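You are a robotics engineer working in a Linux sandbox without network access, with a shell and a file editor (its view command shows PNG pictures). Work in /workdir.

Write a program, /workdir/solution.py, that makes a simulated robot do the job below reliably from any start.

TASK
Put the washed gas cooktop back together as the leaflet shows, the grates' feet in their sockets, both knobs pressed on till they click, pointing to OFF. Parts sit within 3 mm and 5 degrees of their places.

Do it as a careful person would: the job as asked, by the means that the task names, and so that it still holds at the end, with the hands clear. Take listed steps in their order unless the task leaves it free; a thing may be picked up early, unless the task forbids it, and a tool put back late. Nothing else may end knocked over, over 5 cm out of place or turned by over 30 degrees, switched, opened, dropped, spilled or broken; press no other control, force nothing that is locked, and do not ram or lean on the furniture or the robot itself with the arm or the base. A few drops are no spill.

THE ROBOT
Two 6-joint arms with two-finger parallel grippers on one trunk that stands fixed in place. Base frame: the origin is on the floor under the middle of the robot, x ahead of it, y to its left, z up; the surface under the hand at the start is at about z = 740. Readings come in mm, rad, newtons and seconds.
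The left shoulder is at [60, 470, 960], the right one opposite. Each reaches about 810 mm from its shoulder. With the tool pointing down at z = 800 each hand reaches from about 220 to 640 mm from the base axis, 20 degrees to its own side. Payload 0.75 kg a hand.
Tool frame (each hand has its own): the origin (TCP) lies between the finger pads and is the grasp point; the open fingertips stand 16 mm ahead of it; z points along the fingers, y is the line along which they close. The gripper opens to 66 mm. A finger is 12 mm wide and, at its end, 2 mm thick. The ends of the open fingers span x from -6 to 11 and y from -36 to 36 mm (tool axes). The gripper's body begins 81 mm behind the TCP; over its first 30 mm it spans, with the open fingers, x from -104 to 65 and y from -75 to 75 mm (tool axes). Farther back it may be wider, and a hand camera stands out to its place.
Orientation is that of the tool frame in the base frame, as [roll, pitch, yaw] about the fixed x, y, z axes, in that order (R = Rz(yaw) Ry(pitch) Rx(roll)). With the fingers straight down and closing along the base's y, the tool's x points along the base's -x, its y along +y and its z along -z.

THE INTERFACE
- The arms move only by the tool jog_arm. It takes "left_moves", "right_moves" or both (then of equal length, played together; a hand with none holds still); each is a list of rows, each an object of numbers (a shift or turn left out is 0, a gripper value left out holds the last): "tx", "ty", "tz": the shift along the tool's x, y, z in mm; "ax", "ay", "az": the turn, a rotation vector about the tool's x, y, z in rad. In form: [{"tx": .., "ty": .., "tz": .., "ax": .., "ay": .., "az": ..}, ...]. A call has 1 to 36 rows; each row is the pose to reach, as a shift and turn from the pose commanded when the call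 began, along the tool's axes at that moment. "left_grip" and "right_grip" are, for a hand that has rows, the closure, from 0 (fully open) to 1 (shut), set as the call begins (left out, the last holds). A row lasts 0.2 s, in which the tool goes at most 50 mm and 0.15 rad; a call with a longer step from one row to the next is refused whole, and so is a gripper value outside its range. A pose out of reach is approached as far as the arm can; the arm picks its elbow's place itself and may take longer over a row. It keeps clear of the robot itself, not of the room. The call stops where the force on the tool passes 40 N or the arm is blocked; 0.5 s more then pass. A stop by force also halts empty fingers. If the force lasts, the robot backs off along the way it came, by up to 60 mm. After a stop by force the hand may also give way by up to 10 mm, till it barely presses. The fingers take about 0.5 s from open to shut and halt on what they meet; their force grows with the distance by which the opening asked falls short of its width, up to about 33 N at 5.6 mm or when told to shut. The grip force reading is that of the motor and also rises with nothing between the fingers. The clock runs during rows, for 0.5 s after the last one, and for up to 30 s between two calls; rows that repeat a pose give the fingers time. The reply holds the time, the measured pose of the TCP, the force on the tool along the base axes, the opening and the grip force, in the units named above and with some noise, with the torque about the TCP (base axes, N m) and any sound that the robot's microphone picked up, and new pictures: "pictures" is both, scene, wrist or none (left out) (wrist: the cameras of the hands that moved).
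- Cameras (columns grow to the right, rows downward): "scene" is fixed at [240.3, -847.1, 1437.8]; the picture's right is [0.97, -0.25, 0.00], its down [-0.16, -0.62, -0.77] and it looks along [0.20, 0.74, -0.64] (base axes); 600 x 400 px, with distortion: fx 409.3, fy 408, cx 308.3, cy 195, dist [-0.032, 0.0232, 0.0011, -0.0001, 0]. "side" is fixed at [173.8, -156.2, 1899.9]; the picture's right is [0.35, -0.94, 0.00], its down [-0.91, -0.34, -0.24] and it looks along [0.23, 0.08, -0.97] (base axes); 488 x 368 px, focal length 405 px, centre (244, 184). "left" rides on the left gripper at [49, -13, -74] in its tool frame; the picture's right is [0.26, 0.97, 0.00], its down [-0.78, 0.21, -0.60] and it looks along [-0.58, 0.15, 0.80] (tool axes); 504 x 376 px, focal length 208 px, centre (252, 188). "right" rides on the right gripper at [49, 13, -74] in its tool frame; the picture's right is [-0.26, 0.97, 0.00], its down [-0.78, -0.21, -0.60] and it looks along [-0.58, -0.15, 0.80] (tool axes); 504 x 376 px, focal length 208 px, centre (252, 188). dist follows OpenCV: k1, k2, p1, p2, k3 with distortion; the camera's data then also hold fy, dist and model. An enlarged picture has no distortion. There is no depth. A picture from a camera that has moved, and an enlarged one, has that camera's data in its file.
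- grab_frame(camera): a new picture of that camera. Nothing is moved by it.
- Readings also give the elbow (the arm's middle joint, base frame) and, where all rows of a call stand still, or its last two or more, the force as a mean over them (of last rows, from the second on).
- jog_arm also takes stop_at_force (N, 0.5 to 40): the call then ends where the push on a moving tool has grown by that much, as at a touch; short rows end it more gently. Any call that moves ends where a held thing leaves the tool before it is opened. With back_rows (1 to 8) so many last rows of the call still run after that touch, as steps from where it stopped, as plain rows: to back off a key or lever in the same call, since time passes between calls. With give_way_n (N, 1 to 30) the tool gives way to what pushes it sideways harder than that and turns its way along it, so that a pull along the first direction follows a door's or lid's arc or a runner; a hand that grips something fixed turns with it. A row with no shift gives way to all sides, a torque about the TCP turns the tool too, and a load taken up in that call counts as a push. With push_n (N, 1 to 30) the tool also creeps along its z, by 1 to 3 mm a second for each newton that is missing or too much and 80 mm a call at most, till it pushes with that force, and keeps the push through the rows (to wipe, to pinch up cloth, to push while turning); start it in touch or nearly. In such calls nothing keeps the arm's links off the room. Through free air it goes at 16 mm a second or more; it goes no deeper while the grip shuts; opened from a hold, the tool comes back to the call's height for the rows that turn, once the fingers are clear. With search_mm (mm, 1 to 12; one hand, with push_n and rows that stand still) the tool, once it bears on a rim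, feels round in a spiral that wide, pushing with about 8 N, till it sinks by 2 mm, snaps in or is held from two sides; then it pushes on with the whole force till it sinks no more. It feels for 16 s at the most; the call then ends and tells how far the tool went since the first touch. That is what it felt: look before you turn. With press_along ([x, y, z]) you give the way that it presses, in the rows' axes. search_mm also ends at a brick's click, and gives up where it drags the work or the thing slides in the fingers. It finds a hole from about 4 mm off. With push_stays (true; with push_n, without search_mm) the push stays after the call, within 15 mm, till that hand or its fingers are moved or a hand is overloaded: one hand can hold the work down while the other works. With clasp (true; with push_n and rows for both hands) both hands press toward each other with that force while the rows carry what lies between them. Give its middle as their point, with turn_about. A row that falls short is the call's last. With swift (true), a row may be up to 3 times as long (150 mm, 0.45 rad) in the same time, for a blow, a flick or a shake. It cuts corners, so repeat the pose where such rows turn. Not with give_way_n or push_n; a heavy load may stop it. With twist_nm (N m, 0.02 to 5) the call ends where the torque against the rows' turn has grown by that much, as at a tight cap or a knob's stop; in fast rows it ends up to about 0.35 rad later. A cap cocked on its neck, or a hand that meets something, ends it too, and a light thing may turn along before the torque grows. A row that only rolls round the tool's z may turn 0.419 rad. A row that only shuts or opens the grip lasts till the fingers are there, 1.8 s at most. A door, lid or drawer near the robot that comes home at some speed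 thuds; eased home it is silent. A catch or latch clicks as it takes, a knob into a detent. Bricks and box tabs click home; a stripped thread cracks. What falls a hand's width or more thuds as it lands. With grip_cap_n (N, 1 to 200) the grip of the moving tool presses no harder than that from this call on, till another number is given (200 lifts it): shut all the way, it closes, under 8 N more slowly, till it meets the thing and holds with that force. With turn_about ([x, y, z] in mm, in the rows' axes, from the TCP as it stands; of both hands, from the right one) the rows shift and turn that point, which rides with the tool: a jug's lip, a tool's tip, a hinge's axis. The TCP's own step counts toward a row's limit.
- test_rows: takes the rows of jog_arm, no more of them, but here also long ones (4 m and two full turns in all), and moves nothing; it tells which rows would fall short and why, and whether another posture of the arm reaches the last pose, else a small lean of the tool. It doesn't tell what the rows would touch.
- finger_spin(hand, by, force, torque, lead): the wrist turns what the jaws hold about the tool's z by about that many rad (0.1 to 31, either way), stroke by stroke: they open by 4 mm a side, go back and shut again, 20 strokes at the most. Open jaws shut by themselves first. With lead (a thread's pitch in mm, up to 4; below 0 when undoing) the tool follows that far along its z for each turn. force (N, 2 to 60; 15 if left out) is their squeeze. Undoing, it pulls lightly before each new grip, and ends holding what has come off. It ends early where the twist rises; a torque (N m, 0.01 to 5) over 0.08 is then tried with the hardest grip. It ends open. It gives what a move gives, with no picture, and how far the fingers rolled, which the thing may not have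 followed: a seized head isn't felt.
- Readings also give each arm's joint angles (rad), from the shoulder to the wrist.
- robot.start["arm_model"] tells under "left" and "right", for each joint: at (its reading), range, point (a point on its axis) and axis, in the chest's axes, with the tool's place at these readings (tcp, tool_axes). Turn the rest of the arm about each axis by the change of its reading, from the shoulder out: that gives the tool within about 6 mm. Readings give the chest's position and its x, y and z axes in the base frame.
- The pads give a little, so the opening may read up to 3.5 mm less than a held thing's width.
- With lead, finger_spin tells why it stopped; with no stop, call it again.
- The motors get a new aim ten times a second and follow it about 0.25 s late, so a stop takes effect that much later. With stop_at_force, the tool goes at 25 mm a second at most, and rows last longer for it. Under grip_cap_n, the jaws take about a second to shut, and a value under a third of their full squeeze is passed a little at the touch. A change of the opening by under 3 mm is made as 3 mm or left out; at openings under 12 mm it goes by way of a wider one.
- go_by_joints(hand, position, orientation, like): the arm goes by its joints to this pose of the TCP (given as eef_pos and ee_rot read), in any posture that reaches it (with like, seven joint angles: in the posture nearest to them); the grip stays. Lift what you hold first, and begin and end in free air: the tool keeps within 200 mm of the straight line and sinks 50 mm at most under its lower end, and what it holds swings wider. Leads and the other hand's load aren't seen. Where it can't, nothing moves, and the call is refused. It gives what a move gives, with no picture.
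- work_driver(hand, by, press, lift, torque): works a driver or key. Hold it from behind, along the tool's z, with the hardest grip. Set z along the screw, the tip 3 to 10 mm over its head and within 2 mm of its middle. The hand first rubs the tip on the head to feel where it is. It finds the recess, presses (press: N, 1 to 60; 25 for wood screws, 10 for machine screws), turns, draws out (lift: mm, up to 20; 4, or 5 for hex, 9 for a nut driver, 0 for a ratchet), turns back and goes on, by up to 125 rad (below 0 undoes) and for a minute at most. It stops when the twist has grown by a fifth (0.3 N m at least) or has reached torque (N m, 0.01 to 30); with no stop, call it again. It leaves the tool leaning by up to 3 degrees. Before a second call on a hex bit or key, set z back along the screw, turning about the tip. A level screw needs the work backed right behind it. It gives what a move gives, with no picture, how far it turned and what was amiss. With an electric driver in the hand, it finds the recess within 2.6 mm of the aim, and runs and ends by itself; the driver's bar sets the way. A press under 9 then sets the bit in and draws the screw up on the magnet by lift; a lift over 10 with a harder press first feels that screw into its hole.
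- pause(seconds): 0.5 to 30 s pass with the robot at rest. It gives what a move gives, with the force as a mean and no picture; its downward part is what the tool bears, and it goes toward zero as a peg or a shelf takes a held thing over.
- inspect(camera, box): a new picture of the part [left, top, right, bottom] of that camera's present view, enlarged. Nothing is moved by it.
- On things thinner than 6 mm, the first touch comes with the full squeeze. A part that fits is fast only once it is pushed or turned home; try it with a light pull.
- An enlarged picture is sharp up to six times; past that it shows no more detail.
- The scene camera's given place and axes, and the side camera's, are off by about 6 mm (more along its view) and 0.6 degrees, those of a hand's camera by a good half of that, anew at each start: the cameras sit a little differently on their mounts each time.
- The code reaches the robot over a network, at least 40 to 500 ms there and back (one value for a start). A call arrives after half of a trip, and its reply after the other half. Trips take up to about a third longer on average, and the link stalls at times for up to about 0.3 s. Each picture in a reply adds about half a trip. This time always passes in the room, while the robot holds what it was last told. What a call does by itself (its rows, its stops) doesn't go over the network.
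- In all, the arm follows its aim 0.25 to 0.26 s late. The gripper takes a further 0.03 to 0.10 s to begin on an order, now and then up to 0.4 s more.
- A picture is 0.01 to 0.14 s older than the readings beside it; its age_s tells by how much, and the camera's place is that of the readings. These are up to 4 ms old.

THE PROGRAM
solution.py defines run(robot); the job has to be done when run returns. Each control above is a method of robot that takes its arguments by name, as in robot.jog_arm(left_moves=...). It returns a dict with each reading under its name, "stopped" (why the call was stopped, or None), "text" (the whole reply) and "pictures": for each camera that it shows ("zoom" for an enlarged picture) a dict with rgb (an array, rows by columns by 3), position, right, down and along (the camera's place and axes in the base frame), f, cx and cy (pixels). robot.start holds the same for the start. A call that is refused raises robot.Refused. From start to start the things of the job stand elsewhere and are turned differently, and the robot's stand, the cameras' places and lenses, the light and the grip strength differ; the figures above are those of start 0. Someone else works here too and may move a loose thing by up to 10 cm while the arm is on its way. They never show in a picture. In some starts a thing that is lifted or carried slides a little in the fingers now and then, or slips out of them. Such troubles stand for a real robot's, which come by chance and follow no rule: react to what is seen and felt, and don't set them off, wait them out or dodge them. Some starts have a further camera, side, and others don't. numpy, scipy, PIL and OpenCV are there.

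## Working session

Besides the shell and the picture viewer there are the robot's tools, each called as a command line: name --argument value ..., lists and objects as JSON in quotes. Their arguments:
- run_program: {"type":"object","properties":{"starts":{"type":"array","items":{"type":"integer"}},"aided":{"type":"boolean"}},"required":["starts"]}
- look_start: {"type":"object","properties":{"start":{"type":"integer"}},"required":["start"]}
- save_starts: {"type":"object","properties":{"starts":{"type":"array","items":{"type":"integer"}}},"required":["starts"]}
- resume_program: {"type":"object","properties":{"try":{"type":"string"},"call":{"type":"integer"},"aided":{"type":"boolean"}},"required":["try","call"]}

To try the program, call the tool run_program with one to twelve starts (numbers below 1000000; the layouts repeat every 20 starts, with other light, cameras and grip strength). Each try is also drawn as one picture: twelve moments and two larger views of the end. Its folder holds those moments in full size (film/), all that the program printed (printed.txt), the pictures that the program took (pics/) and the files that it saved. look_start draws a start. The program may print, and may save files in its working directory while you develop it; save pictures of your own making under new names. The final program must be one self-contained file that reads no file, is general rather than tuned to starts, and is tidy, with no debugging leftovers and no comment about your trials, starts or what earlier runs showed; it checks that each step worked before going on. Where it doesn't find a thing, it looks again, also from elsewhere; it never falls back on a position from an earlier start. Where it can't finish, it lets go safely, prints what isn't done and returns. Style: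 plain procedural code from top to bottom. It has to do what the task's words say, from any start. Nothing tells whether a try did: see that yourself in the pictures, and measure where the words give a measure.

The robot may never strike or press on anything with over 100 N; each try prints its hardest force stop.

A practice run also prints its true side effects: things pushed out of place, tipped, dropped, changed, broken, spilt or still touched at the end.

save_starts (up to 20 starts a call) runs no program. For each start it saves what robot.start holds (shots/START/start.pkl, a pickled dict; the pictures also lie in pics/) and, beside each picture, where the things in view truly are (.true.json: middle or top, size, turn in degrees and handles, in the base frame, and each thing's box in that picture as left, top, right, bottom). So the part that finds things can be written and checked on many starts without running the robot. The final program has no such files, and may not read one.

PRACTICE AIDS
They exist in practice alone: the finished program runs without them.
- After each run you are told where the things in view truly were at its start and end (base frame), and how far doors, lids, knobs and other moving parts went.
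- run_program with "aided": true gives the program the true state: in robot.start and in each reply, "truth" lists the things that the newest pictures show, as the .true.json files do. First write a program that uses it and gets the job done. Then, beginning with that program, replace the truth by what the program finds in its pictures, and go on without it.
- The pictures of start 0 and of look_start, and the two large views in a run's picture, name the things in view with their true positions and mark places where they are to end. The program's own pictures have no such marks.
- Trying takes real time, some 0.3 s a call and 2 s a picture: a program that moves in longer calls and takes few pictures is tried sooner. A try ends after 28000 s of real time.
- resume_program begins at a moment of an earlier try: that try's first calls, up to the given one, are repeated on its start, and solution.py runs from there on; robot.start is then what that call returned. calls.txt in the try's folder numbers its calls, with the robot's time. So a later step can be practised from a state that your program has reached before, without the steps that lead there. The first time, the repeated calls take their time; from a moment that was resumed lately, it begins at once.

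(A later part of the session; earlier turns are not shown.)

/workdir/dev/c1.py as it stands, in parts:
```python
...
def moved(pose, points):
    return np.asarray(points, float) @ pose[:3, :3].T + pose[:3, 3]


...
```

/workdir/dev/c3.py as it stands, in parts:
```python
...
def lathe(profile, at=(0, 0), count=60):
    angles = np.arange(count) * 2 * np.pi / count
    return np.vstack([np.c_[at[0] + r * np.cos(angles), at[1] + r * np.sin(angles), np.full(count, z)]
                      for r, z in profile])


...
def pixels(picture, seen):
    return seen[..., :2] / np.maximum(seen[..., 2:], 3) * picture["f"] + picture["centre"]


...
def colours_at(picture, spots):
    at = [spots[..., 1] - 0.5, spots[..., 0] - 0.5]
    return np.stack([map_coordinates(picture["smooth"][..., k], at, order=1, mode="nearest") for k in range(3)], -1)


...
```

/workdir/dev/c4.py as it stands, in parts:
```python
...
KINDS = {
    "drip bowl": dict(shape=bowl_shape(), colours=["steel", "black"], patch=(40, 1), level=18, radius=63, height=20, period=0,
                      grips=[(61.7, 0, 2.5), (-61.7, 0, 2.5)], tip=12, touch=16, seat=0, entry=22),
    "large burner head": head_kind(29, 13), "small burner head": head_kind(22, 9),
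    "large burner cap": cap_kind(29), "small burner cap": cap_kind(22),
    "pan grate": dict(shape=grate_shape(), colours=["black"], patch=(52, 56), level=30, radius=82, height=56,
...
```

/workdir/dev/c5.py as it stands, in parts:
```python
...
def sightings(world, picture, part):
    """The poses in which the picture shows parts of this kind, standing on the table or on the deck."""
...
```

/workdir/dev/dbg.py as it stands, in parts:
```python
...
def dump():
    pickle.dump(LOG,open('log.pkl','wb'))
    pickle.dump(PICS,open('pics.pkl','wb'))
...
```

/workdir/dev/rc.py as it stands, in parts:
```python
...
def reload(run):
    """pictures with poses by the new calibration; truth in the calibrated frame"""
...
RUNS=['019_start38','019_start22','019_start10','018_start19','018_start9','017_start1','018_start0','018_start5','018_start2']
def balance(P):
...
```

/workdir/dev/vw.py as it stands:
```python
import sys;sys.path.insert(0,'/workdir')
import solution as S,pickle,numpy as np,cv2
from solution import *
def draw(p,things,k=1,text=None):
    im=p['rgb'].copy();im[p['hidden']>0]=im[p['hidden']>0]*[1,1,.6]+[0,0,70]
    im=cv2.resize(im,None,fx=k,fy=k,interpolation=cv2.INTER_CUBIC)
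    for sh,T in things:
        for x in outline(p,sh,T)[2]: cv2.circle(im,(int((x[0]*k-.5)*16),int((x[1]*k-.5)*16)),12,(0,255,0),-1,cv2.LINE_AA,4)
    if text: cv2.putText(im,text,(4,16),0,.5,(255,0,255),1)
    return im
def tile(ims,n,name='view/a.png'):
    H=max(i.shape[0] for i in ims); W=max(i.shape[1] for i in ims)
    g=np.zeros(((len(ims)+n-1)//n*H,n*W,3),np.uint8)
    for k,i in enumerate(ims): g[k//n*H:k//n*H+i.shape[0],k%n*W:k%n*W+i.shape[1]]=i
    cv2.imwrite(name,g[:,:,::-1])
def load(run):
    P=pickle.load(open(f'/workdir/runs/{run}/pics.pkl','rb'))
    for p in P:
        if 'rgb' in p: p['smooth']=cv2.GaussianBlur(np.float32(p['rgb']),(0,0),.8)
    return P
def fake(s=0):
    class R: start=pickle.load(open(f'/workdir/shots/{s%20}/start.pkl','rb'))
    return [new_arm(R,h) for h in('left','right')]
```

```bash
cd /workdir && ls runs/019_start22 runs/019_start22/film | head -40; cat runs/019_start22/printed.txt; tail -3 runs/019_start22/calls.txt | cut -c1-300; grep -v -e rgb -e seen -e " top " -e held runs/019_start22/trace.txt | cut -c1-120 | sed -n 1,140p
```

```text
runs/019_start22:
cal2.pkl
calls.txt
film
film.png
log.pkl
pics
pics.pkl
printed.txt
solution.py
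trace.txt

runs/019_start22/film:
00_0s.png
01_37s.png
02_78s.png
03_140s.png
04_201s.png
05_282s.png
06_390s.png
07_539s.png
08_709s.png
09_880s.png
10_1031s.png
11_1176s.png
Trying again: the large burner cap does not go into its seat.
not done: []
529 1169.1 s jog_arm
530 1169.2 s grab_frame
531 1175.5 s jog_arm
calibrated 12 [ 1.1 -0.4 -0.1 -2.4  0.9 -2.6] [-0.2 -0.1  0.3  0.3 -0.6 -0.8] [531.5 -58.4] -93.36 4.59
drip bowl left left 2.75 22.0 (61.7, 0, 2.5) True t 121.7
    look 0.98 [ 2.4 -2.1 -0.1] [-0.6  0.2 -0. ]
    look 0.99 [ 0.4 -0.1 -0. ] [ 0.2 -0.   0. ]
    look 0.98 [ 0.2 -0.3  0.1] [0. 0. 0.]
  grip [-0.1 -0.1 -0.1] 2.1
  lift [0. 0.] 57.01 [-0.1 40.7 14.5 -4.4 -5.9 10.4]
  at [ 0.3  2.  86.7] [ 0.3  0.2 -0. ] [-8.6  8.3 -2.5]
  at [ 1.3  0.3 53.1] [-0.  -0.1  0.1] [ 1.3 -0.6  1.9]
  at [-0.1 -0.5 26.6] [ 0.2  0.3 -0.3] [0.1 0.5 1.3]
  at [1.4 0.1 0.8] [-0.6  0.6 -0.2] [ 0.2  0.7 13.1]
  placed 0.85 [-0.9 -1.3 -0.5] [ 0.  -0.2 -0. ]
drip bowl right right 0.5 2.0 (-61.7, 0, 2.5) True t 215.0
    look 0.97 [ 0.1 -1.5 -2.6] [-0.4  0.1 -0. ]
    look 0.99 [-0.   0.8  0.3] [ 0.2 -0.1  0. ]
    look 0.96 [-0.1  0.2 -0.3] [-0.   0.1 -0. ]
  grip [0.5 0.4 0.5] 2.1
  lift [0. 0.] 58.03 [-2.  36.3 13.9  4.5 -7.7 -3.9]
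  at [-0.7 -0.6 88.9] [-0.1  0.2 -0.1] [-7.5 -4.6 -1.4]
  at [ 1.3  1.7 56.7] [ 0.4 -0.3  0. ] [1.  0.2 2.4]
  at [ 0.1  0.4 28.7] [-0.3  0.2  0.1] [-0.3 -0.2  0.5]
  at [0.9 0.3 0.5] [ 0.2 -1.  -0.1] [1.  0.3 2.1]
  placed 0.93 [ 0.7  0.9 -0.4] [-0.1 -0.3  0. ]
large burner head left left 7.58 46.0 (0, 0, 58) True t 314.9
    look 1.0 [ 2.5 -1.7  0.7] [-0.1 -0.   0. ]
    look 0.93 [ 0.5 -0.9  0. ] [ 0.2 -0.1  0. ]
    look 0.79 [-0.1  0.2  0.8] [ 0.1 -0.1  0. ]
  grip [ 0.2  0.3 -0.9] 55.8
  lift [0. 0.] 44.74 [ 0.6 69.3 -0.7 -0.7  5.7 -0.7]
  at [-3.   0.6 81.5] [-0.5  0.7 -0.1] [-8.8  5.8 -2.7]
  at [-0.5  2.2 40.6] [0.  0.2 0.1] [0.8 0.3 1.2]
  at [-0.3 -0.7 17.4] [-0.1  0.1  0.1] [ 2.2 -1.2  0.3]
  at [0.6 0.5 1.1] [-0. -0.  0.] [-3.6  1.6  0.4]
  placed 0.97 [-0.4  0.6 -0.9] [-0.1  0.5 -0. ]
small burner head right right 1.74 26.0 (0, 0, 44) True t 392.7
    look 0.95 [0.9 2.7 2.1] [ 1.1 -0.3 -0. ]
    look 0.99 [-0.3  0.4  0.2] [-0.2 -0.  -0. ]
    look 0.97 [-0.2  0.2  0.4] [-0.2  0.2  0. ]
  grip [ 0.1 -0.3  0. ] 42.9
  lift [0. 0.] 44.31 [-1.4 63.8 14.4  1.7 -2.4 -2. ]
  at [-2.2  1.6 88.8] [-0.1  0.   0.4] [-6.7 -5.  -1.8]
  at [-0.8  2.8 44.3] [ 0.1 -0.2  0.4] [0.5 0.  0.9]
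  at [ 0.4  0.4 17.8] [0.1 0.  0. ] [ 0.2 -0.2  0.4]
  at [-0.2  0.2  1.3] [-0.2 -0.   0.2] [ 0.   1.1 -0.5]
  placed 1.0 [-0.3 -0.4 -1.5] [-0.   0.4 -0. ]
large burner cap left left 3.56 26.0 (0, 0, 58) True t 463.5
    look 0.97 [ 4.1 -1.8  0.9] [-0.3 -1.1  0. ]
    look 0.97 [ 0.1 -0.4  0.6] [0.3 0.1 0. ]
    look 0.9 [ 0.1 -0.2  0. ] [ 0.1 -0.   0. ]
  grip [ 0.1  0.5 -0.1] 56.4
  lift [0. 0.] 53.87 [ 0.6 48.9 12.4 -0.  -5.5 -5.9]
  at [-4.8 -1.3 83.9] [-0.   0.6  0. ] [-10.4   9.3  -3.9]
  at [ 0.3 -0.2 36. ] [-0.   0.2 -0. ] [0.3 0.4 0.7]
  at [ 0.1  0.2 15.3] [ 0.1  0.2 -0. ] [ 0.7 -0.9  0.8]
  at [2.5 0.1 4.7] [-0.2 -0.6  0.3] [ 4.  -4.6 10.2]
  at [-1.9  0.3 18.9] [0.2 1.  0.4] [-0.3  0.1 -4.5]
  at [ 1.5 -0.2 13.8] [-0.1  0.2 -0.1] [-1.2  1.1  0.9]
  at [2.3 0.3 5.1] [-0.2 -0.5  0.3] [ 2.1 -3.   9.8]
  at [ 0.5  0.7 21.1] [-0.   0.7  0.2] [ 3.5 -1.9 -4.1]
  at [ 1.1  1.1 13.6] [ 0.2  0.7 -0.1] [ 0.2 -0.5  1.9]
  at [2.6 0.1 5. ] [-0.1 -0.8  0.2] [ 6.  -5.2 11.5]
  at [-0.6  0.6 18.3] [0.  0.5 0.2] [ 0.1 -0.6 -5.4]
  at [ 1.6  0.1 13.5] [0.  0.2 0.1] [ 1.2 -1.2  0.8]
  at [ 2.5 -0.4  4.7] [-0.3 -0.6  0.2] [ 0.1  0.2 10.3]
TROUBLE the large burner cap does not go into its seat 631.0
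  at [-0.2 -3.3 92.9] [-0.6  0.1  0.4] [0.2 0.4 0.1]
  at [ 1.4 -2.6 32.3] [-0.4  0.   0.3] [ 0.9 -0.3  1.2]
  at [0.4 0.9 5.3] [ 0.   0.1 -0. ] [-1.5  2.3  1.1]
  at [ 2.3 -1.4  0.7] [-0.1 -0.4 -0. ] [-1.9  4.3  9.1]
large burner cap left left 4.65 26.0 (0, 0, 58) True t 673.5
    look 1.0 [ 4.8  1.  -0.3] [ 0. -0. -0.]
    look 0.97 [ 0.1 -0.5  0.7] [ 0.2 -0.3 -0. ]
    look 0.92 [ 0.2 -0.4 -0. ] [ 0.1 -0.3 -0. ]
  grip [ 0.2 -0.3  0. ] 56.4
  lift [0. 0.] 56.43 [  1.6  42.4  13.2   0.8 -11.1  -1.7]
  at [-6.8  1.8 85.1] [0.3 0.5 0.3] [-10.4   9.3  -3.4]
  at [ 0.5  0.2 34.5] [0.1 0.3 0.2] [-3.1  2.4  0.3]
  at [-0.7  0.5  9.7] [-0.2  0.6  0.1] [-1.7  0.5 -1.5]
  at [ 1.6 -0.3  0.1] [-0.1 -0.3 -0.1] [ 1.5 -3.   6.2]
  placed 0.96 [ 1.  -0.2  0.3] [-0.  -0.1  0. ]
small burner cap right right 0.29 10.0 (0, 0, 44) True t 747.6
    look 1.0 [1.  0.2 1.1] [ 0.  -0.1  0. ]
    look 1.0 [-0.2  0.7  0.4] [ 0.1 -0.1  0. ]
    look 0.95 [-0.2  0.4 -0. ] [ 0.1 -0.1  0. ]
  grip [-0.1 -0.4 -0.9] 42.3
  lift [0. 0.] 54.99 [-2.8 46.9 11.4  3.2 -0.1 -2.7]
  at [-1.   2.9 90. ] [-0.1 -0.2  0.3] [-9.8 -6.6 -3.3]
  at [ 1.   2.5 39.3] [-0.1 -0.5  0.3] [0.5 1.1 1.1]
  at [ 0.2 -0.5 11.3] [ 0.1  0.  -0.2] [ 0.4 -0.3  1.2]
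  at [ 1.8 -0.2  0.6] [ 0.2 -3.3 -0.1] [ 2.1  0.7 11.4]
  placed 1.0 [0.6 0.  0. ] [-0.1 -0.3  0. ]
pan grate left left 2.05 26.0 (52.5, 0, 57) True t 823.2
    look 1.0 [-0.1  1.3  1.8] [ 0.1 -0.   0.1]
    look 1.0 [0.7 0.2 0.1] [ 0.1 -0.1  0. ]
    look 0.99 [ 0.  -0.5  0.1] [-0.  0.  0.]
  grip [-0.3 -0.3 -0.8] 56.7
  lift [0. 0.] 43.93 [-0.3 66.3 11.5 -4.7  3.4  7.3]
  at [-1.8  1.3 77.6] [ 0.6  1.  -0.3] [-10.4   9.5  -6.8]
  at [-2.   1.4 25. ] [ 0.6  1.2 -0.2] [ 9.3 -9.4 -4.6]
  at [-1.2  2.5  8. ] [ 0.9  1.  -0. ] [-5.9  4.8 -3.3]
  at [ 1.5 -0.4  0. ] [0.3 0.6 0. ] [ 2.5 -3.3 -1.5]
  placed 0.89 [ 0.8 -0.3 -0.6] [-0.3  0.1  0.1]
pan grate right right 0.03 10.0 (-52.5, 0, 57) True t 903.6
    look 1.0 [-0.6  1.4 -0.2] [-0.4  0.3 -0. ]
    look 1.0 [ 0.4  0.9 -0.1] [-0.   0.   0.1]
    look 1.0 [-0.   0.3  0.2] [-0.   0.1 -0. ]
  grip [ 0.5  0.1 -0.5] 56.7
  lift [0. 0.] 45.47 [-0.9 59.3 22.9 -1.3 -7.6  1.1]
  at [-2.3 -2.4 85.5] [-0.6  0.9 -0.1] [-5.3 -3.8 -5.2]
  at [-1.2 -1.  34.2] [-0.4  0.6  0.3] [ 1.5  0.7 -2.5]
  at [ 0.1  0.2 12.6] [-0.4  0.2 -0.2] [ 1.   0.  -2.9]
  at [0.4 0.7 0.2] [-0.   0.1  0. ] [-3.8 -2.1 -2. ]
  placed 0.91 [ 0.7 -0.5 -0.8] [-0.1 -0.1  0.1]
burner knob left left 6.6 2.0 (0, 3.141592653589793, 14) True t 978.8
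    look 1.0 [-2.8 -7.7  4.3] [-0.2 -0.   0.9]
    look 0.97 [ 0.4 -0.   0.5] [-0.4  0.   0.4]
    look 0.93 [0.1 0.1 0.6] [-0.3  0.2  0.3]
  grip [ 0.8 -0.2 -0. ] 14.1
  lift [0. 0.] 58.71 [  0.6  31.6  17.3  -2.7 -11.2   0.8]
  at [ 2.6  2.3 88.7] [-0.  -0.1 -0.2] [-8.6  8.8 -1.6]
  at [ 1.2  0.4 49.2] [ 0.1 -0.1  0.1] [ 0.8 -0.6  0.8]
  at [ 1.1 -0.5 26.1] [0.2 0.  0.2] [-0.2  0.4  1.3]
  at [ 0.2 -0.7 -0.2] [0.1 0.2 0.2] [ 2.9 -3.3  9. ]
  press 9 [-10.1  10.3   3.4] [-0.9  0.2  0.8] [ 0. -0. -0.]
  press 12 [ 0.  -0.3 10.7] [-1.7  1.   0.8] [ 0.3  0.1 -0.2]
  press 15 [-1.2  3.2  9.4] [-1.9  1.2  0.9] [ 0.2  0.1 -0.2]
  press 18 [  8.2 -11.6  18.7] [-1.9  1.2  0.6] [ 0.2  0.1 -0.2]
  press 21 [-5.4  6.9 15.3] [-1.3  0.5  0.6] [ 0.2  0.1 -0.2]
  press 24 [-1.   3.4 20.8] [-1.8  1.   0.5] [ 0.3  0.1 -0.2]
   ! 1077 ['heard: snap'] None
  press 27 [ 4.2 -6.5 25.8] [-1.1  0.7 -0.6] [ 0.1 -0.1 -0.1]
  placed 1.0 [-1.1 -0.2 -2.6] [-0.2 -0.  -0.4]
burner knob right right 0.48 2.0 (0, 0, 14) True t 1083.1
    look 1.0 [-4.9  7.1  3.6] [2.  1.3 8.4]
    look 1.0 [-0.   0.5  0.6] [-0.2 -0.2 -0.3]
    look 1.0 [0.1 0.4 0.1] [-0.4 -0.2 -0.8]
  grip [ 0.7 -0.1  1.1] 14.1
  lift [0. 0.] 59.28 [ -1.1  31.   17.9   3.  -10.3  -3.1]
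  at [ 0.2 -0.5 92.8] [0.  0.1 0.1] [-3.3 -3.8  0.2]
  at [ 1.9  1.4 55.6] [ 0.3 -0.2 -0. ] [1.  0.5 2.7]
```

```bash
cd /workdir && cat > dev/a20.py <<'EOF'
from rc import *
import time
np.set_printoptions(precision=0)
rec=[]
def col(picture,kind,pose):
    radius, height = kind["patch"]
    spots = pixels(picture, moved(inv(picture["pose"]) @ pose, lathe([(radius, height)], count=4)))
    spots = spots[(spots > 0).all(1) & (spots < picture["hidden"].shape[::-1]).all(1)]
    spots = spots[picture["hidden"][spots[:, 1].astype(int), spots[:, 0].astype(int)] == 0]
    cur['c']=np.median(colours_at(picture, spots), axis=0) if len(spots) else None
    rec.append(dict(cur,pose=pose)); return None
cur={}
def tr(*a):
    if a[0]=='    seen': cur.update(name=a[1],score=a[3],shown=a[4])
S.trace=tr;S.colour_of=col
for run in RUNS:
    P,arms,top,T=reload(run); W=balance(P); t=time.time()
    sv=[p for p in P if p['tag']=='survey' and p['t']<400][:8]
    for p in sv:
        for name in KINDS:
            cur.update(run=run,t=p['t'],T=T,w=W[0 if p['arm']['name']=='left' else 1].mean(),top=top)
            S.sightings(dict(cooktop=top),p,dict(name=name))
    print(run,len(sv),time.time()-t)
pickle.dump(rec,open('dev/rec.pkl','wb'))
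EOF
python3 dev/a20.py; cat > dev/a21.py <<'EOF'
from vw import *
np.set_printoptions(precision=0,suppress=True)
rec=pickle.load(open('dev/rec.pkl','rb'))
for name in KINDS:
    G=[];B=[]
    for r in rec:
        if r['name']!=name or r['c'] is None: continue
        d=[(norm(np.array(t['centre'][:2])-r['pose'][:2,3]),t['name']) for t in r['T']]
        ok=min([x for x,n in d if n==name]+[999])<15
        c=r['c']; row=(c[0],c[0]/c[2],c[1]/c[0],(c[0]-c[2])/(c[0]+20),r['score'])
        (G if ok else B).append(row)
        if not ok: print('  F',name,r['run'][-7:],round(r['t']),r['pose'][:3,3],c,round(r['score'],2),round(r['shown'],2),min(d)[1],round(min(d)[0]))
    G=np.array(G); np.set_printoptions(precision=2); print(name,len(G),G.min(0),G.max(0)); np.set_printoptions(precision=0)
EOF
python3 dev/a21.py
```

```text
019_start38 8 20.106422662734985
019_start22 6 14.538450956344604
019_start10 8 19.217848777770996
018_start19 6 15.997189283370972
018_start9 8 18.1592800617218
017_start1 5 11.660924196243286
018_start0 8 18.257957220077515
018_start5 8 17.633495330810547
018_start2 8 17.373911380767822
drip bowl 25 [68.3   0.98  0.94 -0.01  0.81] [108.56   1.21   1.03   0.14   0.97]
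  F large burner head start38 120 [865. 663. 738.] [35. 68. 29.] 0.83 1.0 pan grate 332
  F large burner head start10 382 [ 384. -378.  740.] [96. 71. 16.] 1.0 0.91 large burner head 22
  F large burner head _start9 118 [858. 607. 748.] [49. 94. 44.] 0.92 1.0 pan grate 296
large burner head 21 [96.34  3.86  0.68  0.65  1.  ] [136.11   7.2    0.76   0.71   1.  ]
  F small burner head start38 98 [563. 141. 802.] [113. 113. 110.] 1.0 1.0 gas cooktop 106
  F small burner head start22 84 [553.  43. 802.] [114. 113. 110.] 1.0 1.0 gas cooktop 103
  F small burner head start22 92 [365. 273. 742.] [128. 114.  94.] 0.91 1.0 drip bowl 14
  F small burner head start22 114 [ 549. -157.  801.] [141. 140. 138.] 1.0 1.0 gas cooktop 98
  F small burner head start10 126 [ 559. -147.  803.] [138. 138. 135.] 1.0 1.0 gas cooktop 100
  F small burner head start19 90 [606. 111. 802.] [127. 126. 123.] 1.0 1.0 gas cooktop 99
  F small burner head _start9 129 [583. -75. 800.] [142. 142. 139.] 1.0 1.0 gas cooktop 93
  F small burner head _start1 84 [561.  51. 804.] [132. 132. 129.] 0.93 1.0 gas cooktop 98
  F small burner head _start1 95 [567. 255. 802.] [119. 119. 117.] 0.96 1.0 gas cooktop 106
  F small burner head _start0 90 [520. 101. 802.] [131. 133. 132.] 1.0 1.0 gas cooktop 104
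  F small burner head _start0 121 [523. -98. 804.] [148. 150. 149.] 1.0 1.0 gas cooktop 96
  F small burner head _start5 134 [600.  -9. 801.] [150. 152. 149.] 0.92 1.0 gas cooktop 93
  F small burner head _start5 150 [ 605. -211.  802.] [153. 155. 151.] 0.93 1.0 gas cooktop 111
  F small burner head _start2 121 [ 547. -161.  802.] [153. 154. 155.] 0.92 1.0 gas cooktop 101
small burner head 20 [88.18  4.07  0.69  0.65  0.94] [141.72   7.11   0.74   0.71   1.  ]
  F large burner cap start19 120 [ 376. -122.  740.] [96. 59. 10.] 0.83 1.0 large burner head 0
  F large burner cap _start9 105 [442. 439. 732.] [124.  92.  28.] 0.81 1.0 small burner head 12
  F large burner cap _start1 110 [357. -40. 739.] [89. 58.  9.] 0.84 1.0 large burner head 2
large burner cap 22 [26.55  0.88  0.93 -0.09  0.9 ] [46.35  1.13  1.03  0.07  1.  ]
  F small burner cap start38 98 [349. -76. 738.] [83. 52.  8.] 0.9 1.0 large burner head 10
  F small burner cap start22 114 [ 409. -524.  738.] [102.  29.  25.] 0.83 1.0 burner knob 4
  F small burner cap start22 122 [ 332. -169.  739.] [91. 58.  9.] 0.85 1.0 large burner head 8
  F small burner cap start10 382 [ 386. -377.  749.] [80. 55.  9.] 0.96 1.0 large burner head 21
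  F small burner cap start19 98 [400. 334. 740.] [114.  57.  46.] 0.88 0.84 burner knob 3
  F small burner cap start19 128 [ 384. -109.  741.] [80. 44.  4.] 0.92 1.0 large burner head 15
  F small burner cap _start9 129 [ 377. -157.  740.] [86. 57.  9.] 0.89 1.0 large burner head 8
  F small burner cap _start1 95 [575. 250. 795.] [79. 79. 76.] 0.84 1.0 gas cooktop 104
  F small burner cap _start1 110 [362. -38. 740.] [78. 52.  8.] 1.0 1.0 large burner head 8
  F small burner cap _start0 90 [538. 100. 795.] [112. 114. 113.] 0.85 1.0 gas cooktop 105
  F small burner cap _start2 121 [ 408. -521.  738.] [113.  37.  36.] 0.83 1.0 burner knob 6
  F small burner cap _start2 129 [ 331. -173.  740.] [103.  68.  10.] 0.96 1.0 large burner head 5
small burner cap 20 [26.9   0.88  0.96 -0.09  1.  ] [43.14  1.08  1.02  0.04  1.  ]
  F pan grate _start9 96 [614. 419. 748.] [58. 48. 32.] 1.0 0.5 pan grate 16
pan grate 84 [23.85  0.99  0.77 -0.    0.99] [74.26  1.9   1.02  0.36  1.  ]
  F burner knob _start5 150 [ 513. -665.  731.] [146.  63.  53.] 0.95 1.0 burner knob 15
burner knob 38 [71.19  2.13  0.24  0.44  0.86] [148.02   5.76   0.61   0.7    1.  ]
```

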